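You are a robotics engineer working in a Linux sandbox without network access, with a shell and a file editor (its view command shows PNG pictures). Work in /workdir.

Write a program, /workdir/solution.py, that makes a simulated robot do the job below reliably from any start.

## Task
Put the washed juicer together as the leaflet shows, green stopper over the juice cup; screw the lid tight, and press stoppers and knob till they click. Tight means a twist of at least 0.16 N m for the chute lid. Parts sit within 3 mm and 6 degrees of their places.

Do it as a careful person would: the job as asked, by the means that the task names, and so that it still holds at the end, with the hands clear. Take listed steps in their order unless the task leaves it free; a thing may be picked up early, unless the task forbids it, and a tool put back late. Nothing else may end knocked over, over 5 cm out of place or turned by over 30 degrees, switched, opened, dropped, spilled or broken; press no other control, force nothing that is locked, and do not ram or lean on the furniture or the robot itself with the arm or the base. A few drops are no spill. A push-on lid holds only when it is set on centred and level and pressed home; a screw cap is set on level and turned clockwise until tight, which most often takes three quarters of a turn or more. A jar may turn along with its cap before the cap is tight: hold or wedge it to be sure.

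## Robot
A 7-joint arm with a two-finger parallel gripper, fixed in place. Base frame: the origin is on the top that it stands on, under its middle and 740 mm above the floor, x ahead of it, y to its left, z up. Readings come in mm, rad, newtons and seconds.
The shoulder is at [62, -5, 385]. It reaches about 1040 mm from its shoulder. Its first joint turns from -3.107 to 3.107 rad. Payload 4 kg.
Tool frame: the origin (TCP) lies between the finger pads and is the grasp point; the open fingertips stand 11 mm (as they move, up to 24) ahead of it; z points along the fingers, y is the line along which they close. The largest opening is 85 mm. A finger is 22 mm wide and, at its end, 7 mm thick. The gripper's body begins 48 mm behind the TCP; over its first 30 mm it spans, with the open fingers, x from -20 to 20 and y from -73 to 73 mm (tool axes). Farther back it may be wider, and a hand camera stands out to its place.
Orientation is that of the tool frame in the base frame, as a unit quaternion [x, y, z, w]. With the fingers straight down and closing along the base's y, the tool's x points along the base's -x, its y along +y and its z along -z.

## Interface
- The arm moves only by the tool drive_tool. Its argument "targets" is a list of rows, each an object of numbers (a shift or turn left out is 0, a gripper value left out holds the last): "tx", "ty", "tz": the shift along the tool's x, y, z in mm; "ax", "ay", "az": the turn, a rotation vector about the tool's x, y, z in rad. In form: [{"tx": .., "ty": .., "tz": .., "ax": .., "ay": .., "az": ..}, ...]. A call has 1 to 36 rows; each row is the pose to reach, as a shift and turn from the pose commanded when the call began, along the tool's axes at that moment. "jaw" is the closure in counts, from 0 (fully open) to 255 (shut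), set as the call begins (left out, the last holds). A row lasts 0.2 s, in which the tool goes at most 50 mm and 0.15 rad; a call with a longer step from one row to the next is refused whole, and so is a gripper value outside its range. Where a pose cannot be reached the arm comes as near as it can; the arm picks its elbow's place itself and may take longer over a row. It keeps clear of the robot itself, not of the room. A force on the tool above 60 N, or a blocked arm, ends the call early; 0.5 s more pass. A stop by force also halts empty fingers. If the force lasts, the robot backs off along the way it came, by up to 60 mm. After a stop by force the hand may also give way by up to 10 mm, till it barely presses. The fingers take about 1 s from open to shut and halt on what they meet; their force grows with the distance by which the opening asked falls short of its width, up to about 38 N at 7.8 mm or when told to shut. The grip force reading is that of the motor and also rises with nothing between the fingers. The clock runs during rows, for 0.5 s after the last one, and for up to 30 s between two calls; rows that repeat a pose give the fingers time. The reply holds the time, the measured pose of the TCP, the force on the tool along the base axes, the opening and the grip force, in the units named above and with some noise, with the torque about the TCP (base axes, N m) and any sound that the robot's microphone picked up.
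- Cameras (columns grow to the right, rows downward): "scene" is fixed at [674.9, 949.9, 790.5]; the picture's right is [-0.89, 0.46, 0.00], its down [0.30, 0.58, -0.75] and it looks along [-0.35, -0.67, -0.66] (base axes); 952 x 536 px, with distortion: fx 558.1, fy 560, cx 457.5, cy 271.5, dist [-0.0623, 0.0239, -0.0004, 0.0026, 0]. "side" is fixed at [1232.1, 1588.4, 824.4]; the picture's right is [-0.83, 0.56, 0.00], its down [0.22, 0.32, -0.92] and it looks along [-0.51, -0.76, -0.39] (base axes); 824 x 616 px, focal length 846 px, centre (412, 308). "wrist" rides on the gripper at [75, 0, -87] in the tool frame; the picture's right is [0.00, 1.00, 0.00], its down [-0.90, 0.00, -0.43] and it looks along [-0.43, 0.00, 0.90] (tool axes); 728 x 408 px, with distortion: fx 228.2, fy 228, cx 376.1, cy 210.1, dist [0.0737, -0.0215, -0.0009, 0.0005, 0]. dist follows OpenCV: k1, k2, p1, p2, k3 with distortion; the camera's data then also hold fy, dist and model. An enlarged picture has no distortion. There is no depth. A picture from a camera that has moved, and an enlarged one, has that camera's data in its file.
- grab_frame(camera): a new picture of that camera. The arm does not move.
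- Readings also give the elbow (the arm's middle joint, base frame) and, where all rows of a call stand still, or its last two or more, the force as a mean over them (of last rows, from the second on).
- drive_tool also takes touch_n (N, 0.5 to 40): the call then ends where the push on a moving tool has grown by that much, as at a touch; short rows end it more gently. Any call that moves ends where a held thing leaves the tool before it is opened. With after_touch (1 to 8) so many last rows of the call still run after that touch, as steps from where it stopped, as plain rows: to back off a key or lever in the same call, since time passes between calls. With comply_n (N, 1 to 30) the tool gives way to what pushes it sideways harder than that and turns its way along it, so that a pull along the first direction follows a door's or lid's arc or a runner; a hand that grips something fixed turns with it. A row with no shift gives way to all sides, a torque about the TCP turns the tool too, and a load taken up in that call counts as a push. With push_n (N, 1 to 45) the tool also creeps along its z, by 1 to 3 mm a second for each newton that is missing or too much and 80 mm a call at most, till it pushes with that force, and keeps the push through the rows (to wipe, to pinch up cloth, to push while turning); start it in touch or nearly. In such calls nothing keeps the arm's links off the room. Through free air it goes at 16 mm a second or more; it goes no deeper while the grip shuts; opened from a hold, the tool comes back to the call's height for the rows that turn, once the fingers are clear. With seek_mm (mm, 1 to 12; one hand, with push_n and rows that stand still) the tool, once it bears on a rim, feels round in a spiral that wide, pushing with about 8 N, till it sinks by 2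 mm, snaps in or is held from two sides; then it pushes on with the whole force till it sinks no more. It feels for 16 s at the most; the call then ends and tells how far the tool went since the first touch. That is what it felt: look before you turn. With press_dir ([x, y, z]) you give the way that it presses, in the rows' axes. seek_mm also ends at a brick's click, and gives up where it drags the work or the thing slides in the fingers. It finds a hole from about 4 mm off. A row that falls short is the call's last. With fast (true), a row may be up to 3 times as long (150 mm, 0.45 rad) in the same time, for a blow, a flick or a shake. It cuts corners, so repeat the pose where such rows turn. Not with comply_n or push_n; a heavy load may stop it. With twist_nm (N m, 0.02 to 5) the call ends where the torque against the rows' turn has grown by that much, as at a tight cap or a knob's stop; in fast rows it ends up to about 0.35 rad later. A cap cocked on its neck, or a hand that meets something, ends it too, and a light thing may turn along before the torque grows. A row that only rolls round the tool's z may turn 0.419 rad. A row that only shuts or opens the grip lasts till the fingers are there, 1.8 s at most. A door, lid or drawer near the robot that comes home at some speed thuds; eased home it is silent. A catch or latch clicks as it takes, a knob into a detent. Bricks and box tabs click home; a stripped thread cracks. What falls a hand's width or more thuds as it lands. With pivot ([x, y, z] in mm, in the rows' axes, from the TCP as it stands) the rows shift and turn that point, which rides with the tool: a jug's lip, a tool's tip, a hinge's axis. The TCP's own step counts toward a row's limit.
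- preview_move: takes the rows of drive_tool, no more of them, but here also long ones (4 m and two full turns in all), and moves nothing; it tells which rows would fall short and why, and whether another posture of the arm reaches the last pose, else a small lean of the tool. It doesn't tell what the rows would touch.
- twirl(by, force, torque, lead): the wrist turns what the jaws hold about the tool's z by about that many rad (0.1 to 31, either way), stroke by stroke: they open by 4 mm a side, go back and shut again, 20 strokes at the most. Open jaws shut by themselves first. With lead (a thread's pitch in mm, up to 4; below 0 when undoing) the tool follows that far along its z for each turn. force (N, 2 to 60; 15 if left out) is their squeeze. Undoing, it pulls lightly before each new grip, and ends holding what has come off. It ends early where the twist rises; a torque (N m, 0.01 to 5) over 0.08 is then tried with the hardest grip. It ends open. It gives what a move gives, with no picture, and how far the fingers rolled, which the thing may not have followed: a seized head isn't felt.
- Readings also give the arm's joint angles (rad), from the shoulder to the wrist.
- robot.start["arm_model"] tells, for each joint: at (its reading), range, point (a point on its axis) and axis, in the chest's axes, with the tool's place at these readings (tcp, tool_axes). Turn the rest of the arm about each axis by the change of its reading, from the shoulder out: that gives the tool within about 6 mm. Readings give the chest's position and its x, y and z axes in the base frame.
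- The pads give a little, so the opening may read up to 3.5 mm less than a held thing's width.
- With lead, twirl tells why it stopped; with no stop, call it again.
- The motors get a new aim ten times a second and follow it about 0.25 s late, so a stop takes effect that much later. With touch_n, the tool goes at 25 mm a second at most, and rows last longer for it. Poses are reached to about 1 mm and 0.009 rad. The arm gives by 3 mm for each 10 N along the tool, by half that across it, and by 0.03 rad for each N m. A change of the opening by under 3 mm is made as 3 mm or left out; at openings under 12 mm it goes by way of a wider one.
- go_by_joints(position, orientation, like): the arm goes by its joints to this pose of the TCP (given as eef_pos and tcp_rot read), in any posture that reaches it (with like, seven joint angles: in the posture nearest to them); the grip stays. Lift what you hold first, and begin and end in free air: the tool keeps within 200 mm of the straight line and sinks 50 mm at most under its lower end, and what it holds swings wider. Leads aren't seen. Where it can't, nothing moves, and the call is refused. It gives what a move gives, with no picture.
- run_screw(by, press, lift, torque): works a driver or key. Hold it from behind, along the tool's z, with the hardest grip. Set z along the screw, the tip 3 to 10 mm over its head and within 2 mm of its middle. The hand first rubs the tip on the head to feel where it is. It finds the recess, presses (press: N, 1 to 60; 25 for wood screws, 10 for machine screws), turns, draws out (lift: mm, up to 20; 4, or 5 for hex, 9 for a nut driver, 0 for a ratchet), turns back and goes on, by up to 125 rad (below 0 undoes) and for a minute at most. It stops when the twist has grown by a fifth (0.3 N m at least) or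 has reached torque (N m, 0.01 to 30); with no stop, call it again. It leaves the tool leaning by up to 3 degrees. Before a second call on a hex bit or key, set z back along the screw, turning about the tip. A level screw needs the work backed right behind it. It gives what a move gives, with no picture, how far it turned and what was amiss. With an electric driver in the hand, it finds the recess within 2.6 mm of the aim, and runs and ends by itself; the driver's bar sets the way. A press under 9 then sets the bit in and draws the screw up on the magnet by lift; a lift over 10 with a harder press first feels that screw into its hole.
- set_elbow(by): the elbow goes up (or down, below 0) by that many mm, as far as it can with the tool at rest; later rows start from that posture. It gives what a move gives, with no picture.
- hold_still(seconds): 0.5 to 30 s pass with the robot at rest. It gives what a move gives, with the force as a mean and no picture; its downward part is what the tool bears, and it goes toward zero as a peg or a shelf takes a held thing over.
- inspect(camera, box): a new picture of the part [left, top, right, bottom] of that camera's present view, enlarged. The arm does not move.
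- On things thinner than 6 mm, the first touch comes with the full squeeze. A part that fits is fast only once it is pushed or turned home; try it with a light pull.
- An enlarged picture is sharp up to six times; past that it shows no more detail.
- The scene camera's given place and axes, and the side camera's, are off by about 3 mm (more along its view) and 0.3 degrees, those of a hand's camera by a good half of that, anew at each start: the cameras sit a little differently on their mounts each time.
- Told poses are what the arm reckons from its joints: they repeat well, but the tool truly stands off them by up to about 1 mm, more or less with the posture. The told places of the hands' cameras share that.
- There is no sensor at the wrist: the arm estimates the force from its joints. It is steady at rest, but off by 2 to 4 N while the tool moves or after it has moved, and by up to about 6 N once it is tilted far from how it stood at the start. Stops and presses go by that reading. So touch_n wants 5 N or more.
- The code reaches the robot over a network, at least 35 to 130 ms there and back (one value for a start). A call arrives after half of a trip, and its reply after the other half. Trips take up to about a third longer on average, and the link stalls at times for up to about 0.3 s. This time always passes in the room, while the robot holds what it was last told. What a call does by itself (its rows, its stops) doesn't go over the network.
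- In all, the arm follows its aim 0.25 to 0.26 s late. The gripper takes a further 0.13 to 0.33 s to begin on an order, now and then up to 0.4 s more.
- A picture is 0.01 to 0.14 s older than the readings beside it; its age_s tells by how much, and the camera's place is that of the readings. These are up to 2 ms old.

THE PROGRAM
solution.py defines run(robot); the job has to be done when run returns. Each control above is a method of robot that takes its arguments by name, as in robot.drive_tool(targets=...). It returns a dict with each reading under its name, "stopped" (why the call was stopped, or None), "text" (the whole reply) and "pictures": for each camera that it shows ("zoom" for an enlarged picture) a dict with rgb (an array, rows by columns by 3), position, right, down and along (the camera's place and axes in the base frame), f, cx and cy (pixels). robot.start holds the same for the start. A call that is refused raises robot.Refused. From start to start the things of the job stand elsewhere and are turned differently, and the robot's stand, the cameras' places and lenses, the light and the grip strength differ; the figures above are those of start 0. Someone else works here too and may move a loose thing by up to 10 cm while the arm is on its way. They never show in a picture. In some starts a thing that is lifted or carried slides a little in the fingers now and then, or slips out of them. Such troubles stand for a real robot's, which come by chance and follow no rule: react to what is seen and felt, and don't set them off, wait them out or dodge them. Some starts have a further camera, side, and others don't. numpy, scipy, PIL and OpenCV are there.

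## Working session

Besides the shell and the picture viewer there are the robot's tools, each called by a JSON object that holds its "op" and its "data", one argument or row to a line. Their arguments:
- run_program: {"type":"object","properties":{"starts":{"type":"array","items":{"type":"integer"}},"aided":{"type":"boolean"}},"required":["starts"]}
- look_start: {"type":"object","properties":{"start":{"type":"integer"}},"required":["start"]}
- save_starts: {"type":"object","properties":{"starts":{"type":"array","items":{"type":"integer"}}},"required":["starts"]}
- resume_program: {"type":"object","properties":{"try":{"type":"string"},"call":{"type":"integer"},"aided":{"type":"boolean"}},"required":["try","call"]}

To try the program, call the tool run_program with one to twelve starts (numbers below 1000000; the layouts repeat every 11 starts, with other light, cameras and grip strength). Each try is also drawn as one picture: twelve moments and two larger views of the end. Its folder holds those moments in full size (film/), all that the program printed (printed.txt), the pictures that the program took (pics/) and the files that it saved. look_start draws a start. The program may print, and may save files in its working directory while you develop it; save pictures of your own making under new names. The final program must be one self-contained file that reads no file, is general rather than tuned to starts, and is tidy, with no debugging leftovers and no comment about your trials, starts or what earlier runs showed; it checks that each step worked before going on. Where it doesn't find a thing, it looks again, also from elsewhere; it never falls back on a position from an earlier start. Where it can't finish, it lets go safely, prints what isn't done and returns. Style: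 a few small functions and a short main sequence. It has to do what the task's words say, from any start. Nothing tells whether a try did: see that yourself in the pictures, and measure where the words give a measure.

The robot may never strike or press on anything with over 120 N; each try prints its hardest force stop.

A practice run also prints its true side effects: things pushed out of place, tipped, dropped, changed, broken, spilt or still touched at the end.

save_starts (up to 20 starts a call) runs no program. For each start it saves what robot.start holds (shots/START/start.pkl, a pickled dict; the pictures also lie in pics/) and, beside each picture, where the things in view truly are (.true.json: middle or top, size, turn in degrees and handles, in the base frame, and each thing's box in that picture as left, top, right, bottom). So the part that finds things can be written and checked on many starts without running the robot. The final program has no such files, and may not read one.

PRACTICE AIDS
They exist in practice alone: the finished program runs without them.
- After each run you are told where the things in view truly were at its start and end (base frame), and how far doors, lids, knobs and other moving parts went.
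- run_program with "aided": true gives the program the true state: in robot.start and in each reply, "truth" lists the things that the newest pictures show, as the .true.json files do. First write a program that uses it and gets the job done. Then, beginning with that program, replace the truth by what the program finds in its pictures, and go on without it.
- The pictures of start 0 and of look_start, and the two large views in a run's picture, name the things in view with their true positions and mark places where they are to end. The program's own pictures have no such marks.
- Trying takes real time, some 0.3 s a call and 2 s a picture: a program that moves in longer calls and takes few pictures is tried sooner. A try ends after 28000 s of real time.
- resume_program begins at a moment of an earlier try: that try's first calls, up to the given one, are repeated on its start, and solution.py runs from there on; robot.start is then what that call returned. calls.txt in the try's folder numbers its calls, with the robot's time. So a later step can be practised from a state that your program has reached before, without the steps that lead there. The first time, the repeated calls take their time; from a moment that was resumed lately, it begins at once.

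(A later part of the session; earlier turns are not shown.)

```bash
cd /workdir; cat src/10_geometry.py src/20_shapes.py src/30_vision.py
```

```text
"""Puts the slow juicer together in the order of its leaflet. Lengths are in mm, angles in rad."""
import re
from contextlib import suppress
from dataclasses import dataclass
from functools import cache, cached_property, reduce
from itertools import accumulate, pairwise

import cv2
import numpy as np
from scipy import ndimage
from scipy.optimize import least_squares
from scipy.spatial.transform import Rotation

# ---------------------------------------------------------------- poses (4 x 4 matrices, single or stacked)

X, Y, Z = np.eye(3)


class Trouble(Exception):
    """A step did not work out."""


def pose(turn=(0, 0, 0), at=(0, 0, 0)):
    """The pose with this rotation vector and place."""
    turn, at = np.broadcast_arrays(np.asarray(turn, float), np.asarray(at, float))
    result = np.zeros(turn.shape[:-1] + (4, 4))
    result[..., :3, :3] = Rotation.from_rotvec(turn.reshape(-1, 3).copy()).as_matrix().reshape(turn.shape + (3,))
    result[..., :3, 3], result[..., 3, 3] = at, 1
    return result


def about(axis, angle):
    x, y, z = axis
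    cross, angle = np.array([[0, -z, y, 0], [z, 0, -x, 0], [-y, x, 0, 0], [0, 0, 0, 0]]), np.asarray(angle)[..., None, None]
    return np.eye(4) + np.sin(angle) * cross + (1 - np.cos(angle)) * (cross @ cross)


def shift(offset):
    result = np.tile(np.eye(4), np.shape(offset)[:-1] + (1, 1))
    result[..., :3, 3] = offset
    return result


def place_of(frame):
    return frame[..., :3, 3]


def axis_of(frame):
    return frame[..., :3, 2]


def turn_of(frame):
    return Rotation.from_matrix(frame[..., :3, :3]).as_rotvec()


def carry(frame, points):
    """Points given in a frame, in the axes that the frame is given in."""
    return points @ np.swapaxes(frame[..., :3, :3], -1, -2) + (frame[..., None, :3, 3] if frame.ndim > 2 else frame[:3, 3])


def length(vectors):
    return np.sqrt(np.einsum("...i,...i", vectors, vectors))


def unit(vectors):
    return vectors / np.maximum(length(vectors), 1e-9)[..., None]


def angle_between(a, b):
    return np.arccos(np.clip(np.sum(a * b, -1), -1, 1))


def combinations(*values):
    return [grid.ravel() for grid in np.meshgrid(*values, indexing="ij")]


def full_turn(count):
    return np.arange(count) * 2 * np.pi / count


def box_distance(points, low, high):
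    outside = np.maximum(np.subtract(low, points), np.subtract(points, high))
    return length(np.maximum(outside, 0)) + np.minimum(reduce(np.maximum, np.moveaxis(outside, -1, 0)), 0)


inverse = np.linalg.inv


# ---------------------------------------------------------------- shapes

class Lathe:
    """A solid of revolution. Its outline runs out along the bottom and up the outside, as (radius, height) corners.

    A word among the corners names the colour of the faces from there on."""

    def __init__(self, *outline, at=(0, 0)):
        corners, self.colours, colour = [], [], None
        for entry in outline:
            if isinstance(entry, str):
                colour = entry
            else:
                self.colours += [colour] if corners else []
                corners.append(entry)
        self.colours.append(colour)
        self.start = np.array(corners, float)
        self.step = np.roll(self.start, -1, 0) - self.start
        self.normal = unit(self.step[:, ::-1] * [1, -1])
        self.at = np.array([*at, 0.0])
        self.radius, self.top = self.start.max(0)
        self.corners = self.points(np.repeat(self.start, 24, 0), np.tile(full_turn(24), len(self.start)))

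    @cached_property
    def depth_map(self):
        """Signed distance to the surface over radius and height, in half millimetres, with 80 mm around it."""
        filled = np.zeros((int(2 * self.top) + 321, int(2 * self.radius) + 161), np.uint8)
        cv2.fillPoly(filled, [np.round((self.start + [0, 80]) * 2).astype(np.int32)], 1)
        return (ndimage.distance_transform_edt(1 - filled) - ndimage.distance_transform_edt(filled)) / 2

    def distance(self, points):
        x, y, z = np.moveaxis(points - self.at, -1, 0)
        rows, columns = self.depth_map.shape
        return self.depth_map[np.clip(2 * z + 160.5, 0, rows - 1).astype(int), np.minimum(2 * np.hypot(x, y) + 0.5, columns - 1).astype(int)]

    def points(self, outline, angles):
        """The points at these places of the outline and these angles round the axis."""
        return np.c_[outline[:, 0] * np.cos(angles), outline[:, 0] * np.sin(angles), outline[:, 1]] + self.at

    def hides(self, points, eye):
        """Which points the solid hides from an eye."""
        origin, ray = points - self.at, unit(eye - points)
        rise = np.where(abs(self.step[:, 1]) < 0.01, 0.01, self.step[:, 1])
        slope = self.step[:, 0] / rise
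        reach, growth = self.start[:, 0] + slope * (origin[:, 2:] - self.start[:, 1]), slope * ray[:, 2:]
        a = np.sum(ray[:, :2] ** 2, 1)[:, None] - growth ** 2 + 1e-12
        b = np.sum(ray[:, :2] * origin[:, :2], 1)[:, None] - reach * growth
        square = b ** 2 - a * (np.sum(origin[:, :2] ** 2, 1)[:, None] - reach ** 2)
        root = np.sqrt(np.maximum(square, 0))
        runs = np.stack([root - b, -root - b]) / a
        share = (origin[:, 2:] + runs * ray[:, 2:] - self.start[:, 1]) / rise
        return np.any((square > 0) & (runs > 0.5) & (share >= 0) & (share <= 1), (0, 2))

    def rims(self, eye, spacing):
        """Points, tangents and weights along the circles at the corners. Mere creases count less than outlines."""
        counts = np.where(self.start[:, 0] > 0, np.ceil(2 * np.pi * self.start[:, 0] / spacing), 0).astype(int)
        corner = np.repeat(np.arange(len(counts)), counts)
        angles = np.concatenate([full_turn(count) for count in counts if count])
        points = self.points(self.start[corner], angles)
        faces_eye = [np.sum((self.points(self.normal[face], angles) - self.at) * (eye - points), 1) > 0 for face in (corner - 1, corner)]
        painted = np.array(self.colours) != np.roll(self.colours, 1)
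        bend = 1 - np.sum(self.normal * np.roll(self.normal, 1, 0), 1)
        weights = np.where((faces_eye[0] != faces_eye[1]) | painted[corner], 1.0, 0.4 * np.minimum(bend[corner], 1))
        front = faces_eye[0] | faces_eye[1]
        return points[front], np.c_[-np.sin(angles), np.cos(angles), 0 * angles][front], weights[front]

    def limbs(self, eye, spacing):
        """Points, tangents and weights along the lines where the outer faces turn away from an eye."""
        x, y, z = eye - self.at
        cosine = (self.start[:, 0] + self.step[:, 0] / np.maximum(self.step[:, 1], 1e-6) * (z - self.start[:, 1])) / (np.hypot(x, y) + 1e-6)
        counts = np.where((self.step[:, 1] > 2) & (abs(cosine) < 1), np.ceil(length(self.step) / spacing), 0).astype(int)
        face = np.tile(np.repeat(np.arange(len(counts)), counts), 2)
        shares = np.tile(np.concatenate([(np.arange(count) + 0.5) / max(count, 1) for count in counts]), 2)
        angles = np.arctan2(y, x) + np.arccos(cosine[face]) * np.repeat([1, -1], counts.sum())
        points = self.points(self.start[face] + shares[:, None] * self.step[face] + 0.03 * self.normal[face], angles)
        return points, unit(self.points(self.step[face], angles) - self.at), np.ones(len(face))

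    def skin(self, spacing):
        """Points spread evenly over the surface, their normals and their colours."""
        areas = 2 * np.pi * (self.start[:, 0] + self.step[:, 0] / 2) * length(self.step)
        edges = np.r_[0, np.cumsum(areas)]
        marks = np.arange(spacing ** 2 / 2, edges[-1], spacing ** 2)
        face = np.searchsorted(edges, marks) - 1
        angles = np.arange(len(face)) * np.pi * (3 - np.sqrt(5))
        outline = self.start[face] + ((marks - edges[face]) / areas[face])[:, None] * self.step[face]
        return self.points(outline + 0.03 * self.normal[face], angles), self.points(self.normal[face], angles) - self.at, np.array(self.colours)[face]


class Box:
    def __init__(self, low, high):
        self.low, self.high, self.corners = low, high, np.transpose(combinations(*zip(low, high)))

    def distance(self, points):
        return box_distance(points, self.low, self.high)


class Shape:
    """Lathes that stand side by side on one frame; bulk holds further solids that only count as obstacles."""

    def __init__(self, *lathes, bulk=()):
        self.lathes, self.solids = lathes, (*lathes, *bulk)
        self.round = not any(lathe.at.any() for lathe in lathes[1:])
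        self.radius, self.height = lathes[0].radius, max(lathe.top for lathe in lathes)
        self.corners = np.vstack([solid.corners for solid in self.solids])
        self.middle = lathes[0].at + Z * self.height / 2
        self.size = length(self.corners - self.middle).max()

    @cached_property
    def colour(self):
        """The most vivid of its colours."""
        return max(self.lathes[0].colours, key=lambda colour: np.hypot(*COLOURS[colour][0][:2]))

    @cached_property
    def core(self):
        """The part of the shape that is the same all round."""
        return self if self.round else Shape(self.lathes[0])

    def distance(self, points):
        return np.min([solid.distance(points) for solid in self.solids], 0)

    def hides(self, points, eye):
        return np.any([lathe.hides(points, eye) for lathe in self.lathes], 0)

    def edges(self, eye):
        """The points, tangents and weights of the edges that an eye sees, all in the shape's own frame."""
        pieces = [kind(eye, np.sqrt(self.size) * 0.6) for lathe in self.lathes for kind in (lathe.rims, lathe.limbs)]
        points, tangents, weights = (np.concatenate(column) for column in zip(*pieces))
        seen = ~self.hides(points, eye)
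        return points[seen], tangents[seen], weights[seen]

    @cached_property
    def skin(self):
        return [np.concatenate(column) for column in zip(*(lathe.skin(np.sqrt(self.radius * self.height) / 4) for lathe in self.lathes))]

    def patches(self, eye):
        """The points of the surface that an eye sees well, and their colours."""
        points, normals, colours = self.skin
        facing = np.sum(normals * unit(eye - points), 1) > 0.3
        points, colours = points[facing], colours[facing]
        seen = ~self.hides(points, eye)
        return points[seen], colours[seen]


def cup_shape(colour):
    return Shape(Lathe(colour, (0, 0), (27, 0), (28, 1), (29.7, 85), (27.7, 85), (26, 3), (0, 3)))


def stopper_shape(colour):
    return Shape(Lathe(colour, (0, 0), (3.5, 0), (5, 1.5), (5, 12.5), (7, 12.5), (9, 14.5), (9, 25), (7, 27), (0, 27)))


def socket(colour, x):
    return Lathe(colour, (5.1, 22), (9.5, 22), (9.5, 34), (6.8, 34), (5.1, 32.5), at=(x, 0))


def cup_ring(x):
    return Lathe("grey", (28.8, 8), (32.4, 8), (32.4, 12.2), (30.2, 12.2), (28.8, 10.2), at=(x, 0))


BASE = Shape(Lathe("red", (0, 8), (61, 8), (57.3, 110), "black", (57.1, 115.7), "grey", (57.1, 126.5), (54.7, 126.5), (52.7, 123.5),
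                   (52.7, 115.7), "black", (5, 115.7), "metal", (5, 146), (2.8, 152), (0, 152)),
             cup_ring(100), cup_ring(-100),
             Lathe("grey", (10.6, 8), (14, 8), (14, 35.7), (12, 35.7), (10.6, 33.8), at=(-122, 55)),
             Lathe("metal", (0, 8), (4.3, 8), (4.3, 21), (2.9, 23.8), (0, 23.8), at=(122, 55)))
STAND = Shape(Lathe("white", (5.5, 0), (10, 0), (10, 10), (7, 10), (5.5, 8.5)))
KNOB = Shape(Lathe("metal", (0, 15), (4.3, 15), (4.3, 1.5), (5.8, 0), (11.9, 0), (12.8, 1), (12.8, 14), (12.3, 14.5), (11.2, 18.7), (0, 18.9)))
BRUSH = Shape(Lathe("white", (0, 0), (8.5, 0), (10, 1.5), (10, 50), (5, 68), "green", (8, 68), (8, 96), (0, 96)))
SIEVE = Shape(Lathe("metal", (0, 0), (21, 0), (21, 2.5), (25.7, 20), "green", (29.8, 20), (29.8, 30), (23.8, 30), (22.9, 29), (22.9, 20),
                    "metal", (18.5, 2), (0, 2)))
DRUM = Shape(Lathe("smoke", (12.2, 0), (51.8, 0), (51.8, 55), (48.9, 55), (48.9, 3), (12.2, 3)), socket("green", 81), socket("yellow", -81),
             bulk=[Box((50, -18, 2), (94, 18, 22)), Box((-94, -18, 2), (-50, 18, 22))])
SEAL = Shape(Lathe("orange", (7.3, 0), (10.2, 0), (11.7, 1.5), (11.7, 18.5), (10.2, 20), (7.3, 20), (5.7, 18.4), (5.7, 1.6)))
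WIPER = Shape(Lathe("grey", (39.8, 53), (46.4, 53), (46.4, 64.8), (45.1, 66), (41.5, 66), (39.8, 64.3)),
              Lathe("grey", (39.5, 0), (47.5, 0), (47.5, 7.8), (46.2, 9), (41.4, 9), (39.5, 7.2)),
              bulk=[Lathe((40, 9), (47.5, 9), (47.5, 52), (40, 52))])
STRAINER = Shape(Lathe("black", (12.7, 0), (37.5, 0), (37.5, 3), "metal", (38, 4), (38, 70), "black", (38.7, 70), (38.7, 79), (36.3, 79),
                       (34.6, 77), (35.8, 3), (12.7, 3)))
AUGER = Shape(Lathe("brown", (0, 20), (7, 20), (7, 0), (29, 0), (32.7, 4), (28, 21), (9.5, 52), (8.9, 53), (8.9, 70.3), (7, 72), (0, 72)),
              bulk=[Lathe((0, 21), (30, 21), (15, 53.5), (0, 53.5))])
LID = Shape(Lathe("black", (52.3, 0), (55.5, 0), (55.5, 13), "smoke", (54.3, 13), (54.3, 45), (22.3, 45), (22.3, 85), (20, 85), (20, 112),
                  (17, 112), (17, 42), (52.3, 42)))
HOPPER = Shape(Lathe("red", (20.6, 0), (23.5, 0), (23.5, 17), (47.8, 40), (43.3, 40), (20.6, 18.3)))
PUSHER = Shape(Lathe("black", (0, 0), (13.8, 0), (16, 2.2), (16, 56), (20, 56), (20, 91.5), (17.5, 94), (0, 94)))

SHAPES = {  # large and plain ones first: what has been found can no longer be mistaken for something else
    "base": BASE, "hopper": HOPPER, "lid": LID, "drum": DRUM, "strainer": STRAINER, "pulp cup": cup_shape("black"), "pusher": PUSHER,
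    "auger": AUGER, "wiper": WIPER, "sieve": SIEVE, "brush": BRUSH, "seal": SEAL, "green stopper": stopper_shape("green"),
    "yellow stopper": stopper_shape("yellow"), "juice cup": cup_shape("clear"), "stand": STAND, "other stand": STAND, "knob": KNOB}

# ---------------------------------------------------------------- pictures

MAT_COLOUR = np.array([135, 153, 165])
COLOURS = {  # the usual log(red / green), log(blue / green) and log(brightness / the mat's), and how much they vary
    "black": ((-0.03, 0.03, -1.2), (0.15, 0.15, 0.45)), "smoke": ((0, -0.03, -0.62), (0.08, 0.08, 0.25)),
    "grey": ((-0.01, 0, -0.2), (0.06, 0.06, 0.5)), "white": ((-0.02, -0.01, 0), (0.06, 0.06, 0.45)),
    "metal": ((-0.04, 0.01, -0.1), (0.09, 0.09, 0.6)), "clear": ((-0.07, 0.03, -0.1), (0.12, 0.12, 0.35)),
    "green": ((-0.4, -0.65, -0.3), (0.2, 0.33, 0.7)), "yellow": ((0.18, -0.9, -0.1), (0.14, 0.35, 0.6)),
    "orange": ((0.52, -0.5, -0.1), (0.18, 0.24, 0.6)), "red": ((1.1, -0.08, -0.4), (0.38, 0.2, 0.6)),
    "brown": ((0.28, -0.25, -0.8), (0.14, 0.17, 0.45))}


def likeness(tones, colours):
    """How much each tone looks like the colour named, from 0 to 1."""
    usual, spread = np.moveaxis(np.array([COLOURS[colour] for colour in colours], np.float32).reshape(-1, 2, 3), 1, 0)
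    return np.exp(-0.5 * np.sum(((tones - usual) / spread) ** 2, -1))


class View:
    """A picture without distortion and the pose of its camera. One from the hand's camera also knows the arm."""

    def __init__(self, picture, arm=None):
        self.rgb, self.f, self.centre = picture["rgb"], picture["f"], np.array([picture["cx"], picture["cy"]]) - 0.5
        if picture.get("dist") is not None:
            lens = np.array([[self.f, 0, picture["cx"]], [0, picture["fy"], picture["cy"]], [0, 0, 1]])
            self.rgb = cv2.undistort(self.rgb, lens, np.asarray(picture["dist"], float))
        axes = np.c_[picture["right"], picture["down"], picture["along"]]
        self.told = pose(Rotation.from_matrix(axes).as_rotvec(), picture["position"])
        self.arm, self.opening = arm, arm and arm.opening
        self.size = np.array(self.rgb.shape[1::-1])

    @property
    def camera(self):
        return self.told @ self.arm.camera_error if self.arm else self.told

    def project(self, points):
        camera = self.camera
        seen = (points - place_of(camera)) @ camera[:3, :3]
        return self.centre + self.f * seen[..., :2] / np.maximum(seen[..., 2:], 1)

    def project_shifted(self, points, offsets, free):
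        """The columns and rows of the points for each offset, and whether they lie in the free part of the picture."""
        camera = self.camera
        seen, moves = np.float32((points - place_of(camera)) @ camera[:3, :3]), np.float32(offsets @ camera[:3, :3])
        x, y, z = (moves[:, None, axis] + seen[:, axis] for axis in range(3))
        zoom = np.float32(self.f) / np.maximum(z, 1)
        x, y = x * zoom + np.float32(self.centre[0]), y * zoom + np.float32(self.centre[1])
        return x, y, lookup(self.unexplained(()) if free is None else free, x, y) > 0.5

    def unexplained(self, things):
        """The picture as ones, with zeros at its border and over these things."""
        free = np.zeros(self.rgb.shape[:2], np.float32)
        free[3:-3, 3:-3] = 1
        for thing in things:
            for solid in thing.shape.solids:
                outline = cv2.convexHull(self.project(carry(thing.frame, solid.corners)).round().astype(np.int32))
                cv2.polylines(cv2.fillConvexPoly(free, outline, 0), [outline], True, 0, 5)
        return free

    def holds(self, pixels, margin=3):
        x, y = np.moveaxis(pixels, -1, 0)
        return (x > margin) & (y > margin) & (x < self.size[0] - 1 - margin) & (y < self.size[1] - 1 - margin)

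    def scale(self, point):
        """Pixels per millimetre at a point."""
        return self.f / max((point - place_of(self.camera)) @ axis_of(self.camera), 30)

    def shows(self, points, others):
        """Which points neither the fingers nor the other things hide."""
        eye = place_of(self.camera)
        centres, radii = joined(finger_spheres(self.opening), mirrored([(5, y, tip_reach(self.opening) - 66, 26) for y in (10, 30, 50)]))
        centres = carry(self.told @ inverse(CAMERA), centres) - eye
        along = unit(points - eye) @ centres.T
        behind_hand = (np.sum(centres ** 2, 1) - along ** 2 < (radii + 1.5) ** 2) & (along < length(points - eye)[:, None] + 4)
        return ~behind_hand.any(1) & ~hidden_by(others, points, eye)

    def outline(self, thing, others):
        """The thing's visible edge points in its own frame, the edges' normals in the picture, and weights."""
        points, tangents, weights = thing.shape.edges(carry(inverse(thing.frame), place_of(self.camera)))
        placed = carry(thing.frame, points)
        run = self.project(carry(thing.frame, points + tangents)) - self.project(placed)
        weights = weights * np.minimum(length(run) / self.scale(thing.middle), 1)
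        seen = self.shows(placed, others)
        return points[seen], (unit(run)[:, ::-1] * [1, -1])[seen], weights[seen]

    @cached_property
    def smooth(self):
        """The picture with less grain, and with the colour cast taken out."""
        return cv2.GaussianBlur((self.rgb * self.arm.gains).astype(np.float32), (0, 0), 1.2)

    @cached_property
    def tones(self):
        red, green, blue = np.moveaxis(np.log(self.smooth + 8), -1, 0)
        return np.dstack([red - green, blue - green, np.maximum(np.max([red, green, blue], 0) - np.log(np.float32(MAT_COLOUR[2])), -1.4)])

    @cached_property
    def edge_distances(self):
        """The distance to the nearest edge, for eight directions of its normal, one picture below the other."""
        dx, dy = (cv2.Sobel(self.smooth, cv2.CV_32F, *order, scale=8) for order in ((1, 0), (0, 1)))
        edges = cv2.Canny(dx.astype(np.int16), dy.astype(np.int16), 64, 128, L2gradient=True) > 0
        angles = np.arctan2(2 * np.sum(dx * dy, 2), np.sum(dx ** 2 - dy ** 2, 2)) / 2
        return np.vstack([cv2.distanceTransform(np.uint8(~edges | (abs(np.sin(angles - angle)) > 0.4)), cv2.DIST_L2, 3)
                          for angle in full_turn(8) / 2])


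def hidden_by(things, points, eye):
    """Which points these things hide from an eye."""
    hidden, rays = np.zeros(len(points), bool), unit(points - eye)
    for thing in things:
        near = length(np.cross(rays, thing.middle - eye)) < thing.shape.size
        if near.any():
            own = inverse(thing.frame)
            hidden[near] |= thing.shape.hides(carry(own, points[near]), carry(own, eye))
    return hidden


def lookup(image, x, y):
    """The image's values at these columns and rows."""
    x_rows, y_rows = (np.resize(np.float32(values), (x.size // 1024 + 1, 1024)) for values in (x, y))
    values = cv2.remap(image, x_rows, y_rows, cv2.INTER_LINEAR)
    return values.reshape(-1, *image.shape[2:])[:x.size].reshape(x.shape + image.shape[2:])


def sample(image, pixels):
    return lookup(image, pixels[..., 0], pixels[..., 1])


def find_mat(view):
    """The pose and the half sides of the blue mat in a picture of the whole table, or None."""
    red, _, blue = np.moveaxis(cv2.blur(view.rgb, (3, 3)) + 5.0, -1, 0)
    blueness = np.log(blue / red)
    mask = (blueness > np.median(blueness) + 0.2) & (blue > 0.5 * np.median(view.rgb))
    x, y = np.meshgrid(np.arange(-400, 1200, 4.0), np.arange(-1000, 1000, 4.0))
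    seen = sample(mask.astype(np.float32), view.project(np.stack([x, y, np.full_like(x, MAT_TOP)], -1))) > 0.5
    seen = ndimage.binary_opening(seen, np.ones((5, 5)))
    labels, count = ndimage.label(ndimage.binary_dilation(seen, iterations=10))
    if not count:
        return None
    inside = seen & (labels == 1 + np.argmax(np.bincount(labels[seen])[1:]))
    middle, sides, angle = cv2.minAreaRect(np.c_[x[inside], y[inside]].astype(np.float32))
    mat = pose(Z * np.radians(angle + (90 if sides[1] > sides[0] else 0)), (*middle, 0))
    if carry(inverse(mat), SHOULDER)[1] < 0:
        mat = mat @ about(Z, np.pi)
    return mat, np.sort(sides)[::-1] / 2
```

```bash
cd /workdir; cat src/40_arm.py src/50_world.py
```

```text
# ---------------------------------------------------------------- the arm and the hand

SHOULDER, UPPER_ARM, FOREARM, HAND = np.array([60.0, 0.0, 385.0]), 420.9, 314.5, 309.6
JOINT_LOW, JOINT_HIGH = np.array([[-3.0, -0.5, -3.0, 0.3, -3.0, -2.0, -3.0], [3.0, 2.1, 3.0, 2.5, 3.0, 2.0, 3.0]])
JOINT_AXES, JOINT_OFFSETS = np.array([Z, Y, -Z, Y, -Z, Y, -Z]), shift([SHOULDER, 0 * Z, 0 * Z, Z * UPPER_ARM, Z * FOREARM, 0 * Z, 0 * Z])
FLANGE = pose(Z * np.pi, Z * HAND)
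POINTING_DOWN = about(Y, np.pi)
CAMERA = pose(at=(75, 0, -87.4)) @ about(Y, -0.445) @ about(Z, np.pi / 2)
FULLY_OPEN = 85.0
POLE = np.array([-15.0, 155.0])


def tip_reach(opening):
    """How far the fingertips stand ahead of the TCP: they swing forward as they close."""
    return 57.15 * np.sqrt(1 - (opening / 114.3 - 0.103) ** 2) - 32.8


def mirrored(spheres):
    spheres = np.vstack([spheres, np.array(spheres) * [1, -1, 1, 1]])
    return spheres[:, :3], spheres[:, 3]


def joined(*spheres):
    return [np.concatenate(column) for column in zip(*spheres)]


def finger_spheres(opening):
    """Centres and radii of spheres that fill the fingers and their links."""
    side, tip = opening / 2, tip_reach(opening)
    finger = [(x, side + 3.5, tip - back, 3.5) for x in (-7.5, 0, 7.5) for back in (3.5, 10, 17, 25, 34)]
    finger += [(x, side + out, tip - 1, 1) for x in (-10, 0, 10) for out in (1, 6)]
    finger += [(x, side + 9, tip - back, 4.5) for x in (-3.5, 3.5) for back in (10.5, 20, 31)]
    finger += [(x, side + out, tip - back, 10) for x in (-6, 6) for out, back in ((10, 46), (21, 51))]
    finger += [(0, side * share + out, (tip - 51) * share - back, 17) for share, out, back in ((0.6, 35, 36), (0.2, 48, 70))]
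    return mirrored(finger)


def hand_spheres(opening):
    """Spheres that fill the whole hand. Those behind the fingers include room to spare."""
    body = [(0, 0, -67, 20), (-42, 0, -100, 27), (55, 0, -115, 18), (0, 0, -275, 58), (0, 0, -HAND, 62)]
    body = np.array(body + [(0, 0, -back, 46) for back in (120, 155, 195, 235)])
    inner_links = [(x, 13.2 + (opening / 2 - 5.7) * share, (tip_reach(opening) + 33) * share - 77.5, 7)
                   for x in (-13, 13) for share in (0.4, 0.6, 0.8, 1)]
    sides = mirrored(inner_links + [(0, 18, -80, 23), (85, 8, -100, 26), (58, 22, -152, 30)])
    return joined(finger_spheres(opening), sides, (body[:, :3], body[:, 3]))


def joint_frames(joints):
    links = (offset @ about(axis, angle) for offset, axis, angle in zip(JOINT_OFFSETS, JOINT_AXES, np.moveaxis(joints, -1, 0)))
    return np.array(list(accumulate(links, np.matmul)))


def tool_pose(joints):
    return joint_frames(joints)[-1] @ FLANGE


def followed(joints, path):
    """The joint angles along a path of tool poses. The arm takes each step with the least motion of its joints."""
    result = []
    for goal in np.repeat(path, 2, 0):
        frames = joint_frames(joints)
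        tool, axes = frames[-1] @ FLANGE, np.einsum("nij,nj->ni", frames[:, :3, :3], JOINT_AXES)
        rates = np.c_[np.cross(axes, place_of(tool) - place_of(frames)) / 1000, axes]
        wanted = np.r_[(place_of(goal) - place_of(tool)) / 1000, turn_of(goal @ inverse(tool))]
        joints = joints + rates @ np.linalg.solve(rates.T @ rates + 1e-4 * np.eye(6), wanted)
        result.append(joints)
    return np.array(result[1::2])


def wrist_of(tools):
    """Where the wrist is, seen from the shoulder."""
    return place_of(tools) - axis_of(tools) * HAND - SHOULDER


def ball_joint(turn, sign):
    """The angles about z, y and z that make up a turn; the middle one has the given sign."""
    return (np.arctan2(sign * turn[..., 1, 2], sign * turn[..., 0, 2]), sign * np.arccos(np.clip(turn[..., 2, 2], -1, 1)),
            np.arctan2(sign * turn[..., 2, 1], -sign * turn[..., 2, 0]))


def postures(tools):
    """Six sets of joint angles for each tool pose: the elbow up or a little to either side, the wrist bent either way."""
    wrist = wrist_of(tools)
    span = length(wrist)
    elbow = np.arccos(np.clip((span ** 2 - UPPER_ARM ** 2 - FOREARM ** 2) / (2 * UPPER_ARM * FOREARM), -1, 1))
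    lean = np.arccos(wrist[:, 2] / span) - np.arctan2(FOREARM * np.sin(elbow), UPPER_ARM + FOREARM * np.cos(elbow))
    elbow_up, bend = about(Z, np.arctan2(wrist[:, 1], wrist[:, 0])) @ about(Y, lean), about(Y, elbow)
    options = []
    for swivel in (0, 0.4, -0.4):
        upper = pose(unit(wrist) * swivel) @ elbow_up
        first, second, third = ball_joint(upper, np.where(upper[:, 2, 0] > 0, -1, 1))
        rest = np.swapaxes(upper @ bend, 1, 2) @ tools @ about(Z, np.pi)
        for sign in (1, -1):
            fifth, sixth, seventh = ball_joint(rest, sign)
            options.append(np.c_[first, second, -third, elbow, -fifth, sixth, -seventh])
    return np.array(options)


def straight(start, end, steps):
    """Poses along the straight way from one pose to another, the last one included."""
    shares = np.arange(1, steps + 1)[:, None] / steps
    return shift(shares * (place_of(end) - place_of(start))) @ start @ pose(shares * turn_of(inverse(start) @ end))


def paced(path, step, turn):
    """A path cut into rows of at most this length and turn, which start and end gently."""
    efforts = np.maximum(length(np.diff(place_of(path), axis=0)) / step, length(turn_of(inverse(path[:-1]) @ path[1:])) / turn)
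    marks = np.r_[0, np.cumsum(efforts + 1e-9)]
    strides = np.ones(int(np.ceil(marks[-1] + (1.0 if marks[-1] > 2 else 0))))
    strides[[0, -1]] = 0.5
    positions = np.interp(np.cumsum(strides) / strides.sum() * marks[-1], marks, np.arange(len(path)))
    index = np.minimum(positions.astype(int), len(path) - 2)
    shares = (positions - index)[:, None]
    return (shift(shares * (place_of(path[index + 1]) - place_of(path[index]))) @ path[index]
            @ pose(shares * turn_of(inverse(path[index]) @ path[index + 1])))


class Arm:
    """The robot's calls in terms of poses in the base frame, with the latest readings."""

    def __init__(self, robot):
        self.robot = robot
        self.camera_error, self.gains = np.eye(4), np.ones(3)
        self.load, self.origin = None, None  # the thing in the fingers, in the tool's frame, and the frame that it was taken from
        self.clicks = 0
        self.read(robot.start)

    def read(self, reply):
        self.tool = pose(Rotation.from_quat(reply["tcp_rot"]).as_rotvec(), reply["eef_pos"])
        self.joints, self.elbow, self.opening = np.array(reply["joint angles"]), np.array(reply["elbow"]), reply["grip_width"]
        self.force, self.torque, self.grip_force = np.array(reply["force"]), np.array(reply["torque"]), reply["gripper_force"]
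        self.stopped = reply["stopped"]
        self.clicks += bool(re.search("heard.*(snap|click)", reply["text"]))

    def call(self, control, **arguments):
        self.read(getattr(self.robot, control)(**arguments))
        if self.load and "left the tool" in (self.stopped or ""):
            self.load = None
            raise Trouble("it slipped out of the fingers")

    @property
    def carried(self):
        """The thing in the fingers, in the base frame."""
        return self.load and Thing(self.load.shape, self.tool @ self.load.frame)

    def load_spheres(self):
        points = self.load.corners[::2] if self.load else np.zeros((0, 3))
        return points, np.full(len(points), 2.0)

    def rows(self, poses):
        steps = inverse(self.tool) @ poses
        return [dict(zip(("tx", "ty", "tz", "ax", "ay", "az"), row.tolist())) for row in np.c_[place_of(steps), turn_of(steps)]]

    def drive(self, poses, **options):
        """Sends the poses as rows, less than half a turn in each call, until they end or a call is stopped."""
        count = 1 + np.argmax(np.r_[length(turn_of(inverse(self.tool) @ poses[:36]))[1:] > 2.85, True])
        self.call("drive_tool", targets=self.rows(poses[:count]), **options)
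        if count < len(poses) and not self.stopped:
            self.drive(poses[count:], **options)

    def follow(self, path, **options):
        """Goes along a path through free air, briskly if the hand is empty, and comes to rest."""
        poses = paced(path, *((38, 0.12) if self.load else (70, 0.24)))
        self.drive(np.concatenate([poses, poses[-1:]]), fast=not self.load, **options)
        if self.stopped:
            raise Trouble(self.stopped)

    def glide(self, goal, step=25, **options):
        self.drive(paced(np.array([self.tool, goal]), step, 0.1), **options)

    def home_in(self, goal):
        """Goes to a pose nearby as exactly as the arm can, unless it meets something."""
        for allowed in (0.5, 0.8, 1.1):
            if self.miss(goal) > allowed:
                self.drive(np.concatenate([paced(np.array([self.tool, goal]), 25, 0.1), goal[None]]), touch_n=10)
                if self.stopped:
                    break

    def miss(self, goal):
        """How far the tool is from a pose, counting a turn by what it moves at 60 mm."""
        return length(place_of(goal) - place_of(self.tool)) + 60 * length(turn_of(inverse(self.tool) @ goal))

    def set_jaw(self, opening):
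        self.drive(self.tool[None], jaw=jaw_counts(opening))

    def raise_elbow(self):
        """Brings the elbow back over the line from the shoulder to the wrist if it has swung out."""
        if abs(np.cross(unit(wrist_of(self.tool) * [1, 1, 0]), self.elbow - SHOULDER)[2]) > 110:
            self.call("set_elbow", by=200)

    def go_by_joints(self, line):
        """Goes along a straight line of joint angles, in hops short enough to keep to it. A hop that is refused is made in rows."""
        hops = int(np.max(abs(line[-1] - line[0]))) + 1
        for start, end in pairwise(np.linspace(line[0], line[-1], hops + 1)):
            tools = tool_pose(np.linspace(start, end, 7))
            try:
                self.call("go_by_joints", position=place_of(tools[-1]).tolist(), like=end.tolist(),
                          orientation=Rotation.from_matrix(tools[-1, :3, :3]).as_quat().tolist())
            except self.robot.Refused:
                self.follow(np.concatenate([self.tool[None], tools[1:]]))
            if self.stopped:
                raise Trouble(self.stopped)

    def stand_clear(self):
        with suppress(Trouble, self.robot.Refused):
            self.follow(np.array([self.tool, raised(self.tool, hand_spheres(self.opening), 400)]))

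    def picture(self, points, zoom=6):
        """An enlarged picture from the hand's camera that holds these points."""
        lens = self.robot.start["pictures"]["wrist"]
        seen = carry(inverse(self.tool @ CAMERA), points)
        pixels = seen[:, :2] / np.maximum(seen[:, 2:], 20) * lens["f"] + [lens["cx"], lens["cy"]]
        frame = np.array(lens["rgb"].shape[1::-1])
        half = frame / 2 * np.clip(np.max(np.ptp(np.clip(pixels, 0, frame), axis=0) / frame), 1 / zoom, 0.9)
        middle = np.clip((np.clip(pixels.min(0), 0, frame) + np.clip(pixels.max(0), 0, frame)) / 2, half, frame - half)
        reply = self.robot.inspect(camera="wrist", box=np.r_[middle - half, middle + half].round().astype(int).tolist())
        return View(reply["pictures"]["zoom"], self)


def jaw_counts(opening):
    return int(np.clip(round(255 * (1 - opening / FULLY_OPEN)), 0, 255))


# ---------------------------------------------------------------- the table and free ways over it

MAT_TOP, TRAY_TOP, TRAY_HALF = 12.0, 20.0, np.array([145, 75])


@dataclass(eq=False)
class Thing:
    shape: Shape
    frame: np.ndarray

    @property
    def middle(self):
        return carry(self.frame, self.shape.middle)

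    @property
    def corners(self):
        return carry(self.frame, self.shape.corners)

    def distance(self, points):
        return self.shape.distance(carry(inverse(self.frame), points))


class Table:
    """What is known of the mat and of the things on and around it. The mat's y points towards the robot."""

    def __init__(self, mat, half):
        self.mat, self.half, self.things, self.fitted = mat, half, {}, []
        self.heading, self.mishaps = np.eye(4), []  # the tool pose last made for, and those at which something went wrong

    def others(self, name):
        return [thing for other, thing in self.things.items() if other != name]

    def slabs(self):
        """The frames, half sides and heights of what things rest on: the mat, and the tray of the motor base."""
        base = self.things.get("base")
        return [(self.mat, self.half, MAT_TOP)] + ([(shift(-Z * base.frame[2, 3]) @ base.frame, TRAY_HALF, TRAY_TOP)] if base else [])

    def ground(self, places):
        """The height of the ground under places."""
        return np.max([top * np.all(abs(carry(inverse(frame), places)[..., :2]) < half, -1) for frame, half, top in self.slabs()], 0)

    def levels(self, spot, radius):
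        """The heights that the ground has near a spot."""
        return np.unique(self.ground(spot + radius * about(Z, full_turn(12))[:, :3, 0]))

    def grounded(self, thing):
        """A thing that seems a little above or in the ground, set on it."""
        height = np.min(thing.corners[:, 2] - self.ground(thing.corners * 0.9 + thing.middle * 0.1))
        return Thing(thing.shape, shift(-Z * height) @ thing.frame) if abs(height) < 3.5 else thing

    def vacant_ground(self, things):
        """A fine grid of places on and around the mat, and which of them these things leave free."""
        x, y = np.meshgrid(*(np.arange(-half - 170, half + 170, 3.0) for half in self.half))
        places = carry(self.mat, np.dstack([x, y, 0 * x]))
        places[..., 2] = self.ground(places)
        vacant = self.room_distance(places) > 0
        for thing in things:
            vacant &= length(places[..., :2] - thing.middle[:2]) > thing.shape.radius
        return places, vacant

    def ground_distance(self, points):
        slabs = [box_distance(carry(inverse(frame), points), [*-half, -50], [*half, top]) for frame, half, top in self.slabs()]
        return np.min([points[..., 2], *slabs], 0)

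    def room_distance(self, points):
        """The distance to the robot's own stand, to the wall, and to the strip behind the mat where the leaflet leans."""
        x, y, z = np.moveaxis(carry(inverse(self.mat), points), -1, 0)
        leaflet = np.maximum(np.maximum(self.half[1] + 25 + 0.35 * z - y, z - 275), 35 - x)
        column = np.maximum(length(points[..., :2] - SHOULDER[:2]) - 55, z - 440)
        pole = length(points[..., :2] - POLE) - 40
        return np.min([leaflet, column, pole, box_distance(points, (-110, -132, 0), (124, 245, 105)), x + self.half[0] + 170], 0)

    def gap(self, points, radii, skip=None):
        """For each group of spheres, how far it stays from everything but the skipped thing."""
        gaps = self.ground_distance(points) - radii
        above = gaps.min(-1) > 0
        points, left = points[above], gaps[above] + radii
        left, squares = np.minimum(left, self.room_distance(points)), length(points) ** 2
        for thing in self.others(skip):
            near = squares - 2 * points @ thing.middle < (thing.shape.size + radii + 25) ** 2 - thing.middle @ thing.middle
            left[near] = np.minimum(left[near], thing.distance(points[near])) if near.any() else 0
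        gaps[above] = left - radii
        return gaps.min(-1)

    def clearance(self, frames, spheres, skip=None):
        """The gap for spheres that ride on each of these frames."""
        return self.gap(carry(frames, spheres[0]), spheres[1], skip)

    def strain(self, joints):
        """What speaks against postures: joints near their ends, a twisted wrist, an elbow swung out, links near things."""
        room = np.minimum(joints - JOINT_LOW, JOINT_HIGH - joints)
        cost, possible = np.full(joints.shape[:-1], np.inf), room.min(-1) > 0
        joints, room = joints[possible], room[possible]
        elbow, wrist = place_of(joint_frames(joints)[3:5])
        links = [elbow + (end - elbow) * share for end, shares in ((SHOULDER, (0, 0.2, 0.4)), (wrist, (0.25, 0.5, 0.75))) for share in shares]
        cramped = np.sum(np.maximum(0, 1 - room / [0.4, 0.3, 0.4, 0.2, 0.4, 0.3, 0.8]) ** 2, 1)
        swung = abs(np.cross(unit((wrist - SHOULDER) * [1, 1, 0]), elbow - SHOULDER)[:, 2])
        cost[possible] = np.where(self.gap(np.stack(links, 1), 65) > 0, 2 * cramped + swung / 200 + 0.2 * abs(joints[:, 4]), np.inf)
        return cost

    def effort(self, tools, near=None):
        """The postures for tool poses, and what speaks against each, counting the way from the joint angles near."""
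        options = postures(tools)
        cost = self.strain(options) + 0.8 * (options[..., 5] < 0) + (0 if near is None else 0.3 * length(options - near))
        for mishap in self.mishaps:
            cost += 1.5 * (length(place_of(tools) - place_of(mishap)) < 130) * (np.sum(tools[:, :3, :3] * mishap[:3, :3], (1, 2)) > 2.8)
        return options, cost


def within_reach(tools):
    """Tool poses drawn in towards the shoulder, or pushed out from it, as far as the arm's reach demands."""
    wrist = wrist_of(tools)
    level = wrist * [1, 1, 0]
    reach = np.clip(length(level), *(np.sqrt(np.maximum(span ** 2 - wrist[..., 2] ** 2, 120 ** 2)) for span in (265, 718)))
    return shift(unit(level) * reach[..., None] - level) @ tools


def raised(tool, spheres, height):
    """A tool pose lifted till its spheres are above a height."""
    return within_reach(shift(Z * max(0, height - np.min(carry(tool, spheres[0])[:, 2] - spheres[1]))) @ tool)


def route(arm, table, goal, posture, spheres):
    """The lowest way to a pose and posture that keeps well clear of everything: straight up, across by the joints, straight down.

    Returns how much room it has to spare, its tool poses, and the joint angles of its stretch across."""
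    best = -np.inf, None, None
    for height in range(140, 420, 40):
        up, down = (straight(tool, raised(tool, spheres, height), 6) for tool in (arm.tool, goal))
        across = np.linspace(followed(arm.joints, up)[-1], followed(posture, down)[-1], 17)
        path = np.concatenate([arm.tool[None], up, tool_pose(across[1:-1]), down[::-1], goal[None]])
        gaps = table.clearance(path, spheres)
        wanted = [min(gaps[end], 20) - 2 + 0.03 * length(place_of(path) - place_of(path[end])) ** 1.3 for end in (0, -1)]
        spare = np.min(gaps - np.minimum(np.min(wanted, 0), 20) * np.r_[np.full(7, 0.3), np.ones(16), np.full(6, 0.3)])
        spare -= 10 * np.isinf(table.strain(across[4:]).max())
        best = (spare, path, across) if spare > best[0] + 1 else best
        if spare >= 0:
            break
    return best


def best_route(arm, table, goal, spheres, onward):
    """The route to the easiest posture from which the arm can go on along a path."""
    options, costs = (each[:, 0] for each in table.effort(goal[None], arm.joints))
    options, costs, best = options[np.isfinite(costs)], costs[np.isfinite(costs)], (-np.inf, None, None)
    costs += [np.minimum(table.strain(followed(option, onward)), 60).mean() for option in options]
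    for option in options[np.argsort(costs)][np.sort(costs) < costs.min(initial=np.inf) + 8]:
        if best[0] < -3:
            best = max(best, route(arm, table, goal, option, spheres), key=lambda found: found[0])
    log('route', round(best[0], 1)) if best[0] < -3 else 0  #dev
    if best[0] < -25:
        raise Trouble("the arm has no free way there")
    return best[1:]


def travel(arm, table, goal, opening=None, onward=()):
    """Takes the hand, with what it holds, to a pose over the things in its way. From there it can go on to the onward poses."""
    table.heading, spheres = goal, joined(hand_spheres(max(arm.opening, opening or 0)), arm.load_spheres())
    onward, jaw = paced(np.array([goal, goal, *onward]), 35, 0.12), {} if opening is None else {"jaw": jaw_counts(opening)}
    arm.raise_elbow()
    path, across = best_route(arm, table, goal, spheres, onward)
    if table.strain(followed(arm.joints, paced(np.concatenate([path, onward]), 35, 0.12)))[2:].max(initial=0) < 3.2:
        arm.follow(path, **jaw)
    else:
        arm.follow(path[:7], **jaw)
        arm.go_by_joints(across)
        arm.follow(np.concatenate([arm.tool[None], path[-7:]]))
    if arm.miss(goal) > 5:
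        arm.follow(np.array([arm.tool, goal]))
    if arm.miss(goal) > 8:
        raise Trouble("the arm does not get there")


def viewpoint(arm, table, target, distance, side, across=None, name=None):
    """A tool pose from which the camera looks at a target from about that side, with the fingers out of the way.

    The picture's long side lies along the direction called across, and nothing stands before the thing named."""
    azimuth, tilt, roll = combinations(full_turn(12), [0, 0.2, 0.4, 0.6, 0.8], full_turn(16))
    sights = shift(target) @ about(Z, azimuth) @ about(Y, tilt) @ about(Z, roll - azimuth + np.arctan2(*table.mat[1::-1, 0]))
    tools = sights @ shift(Z * distance) @ POINTING_DOWN @ about(X, -0.21) @ inverse(CAMERA)
    cost = table.effort(tools, arm.joints)[1].min(0) + 3 * angle_between(axis_of(sights), unit(side))
    if across is not None:
        cost += 8 * (1 - abs(tools[:, :3, 1] @ across))
    if name:
        points, eyes = table.things[name].corners[::5], target + distance * axis_of(sights[::16])
        cost += 4 * np.repeat([hidden_by(table.others(name), points, eye).mean() for eye in eyes], 16)
    spheres = hand_spheres(FULLY_OPEN)
    cost += np.maximum(0, 25 - table.clearance(tools, spheres))
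    cost += np.maximum(0, 130 - np.min(carry(tools, spheres[0])[..., 2] - spheres[1], 1))
    if not np.isfinite(cost.min()):
        raise Trouble("no place to look from")
    return tools[np.argmin(cost)]
```

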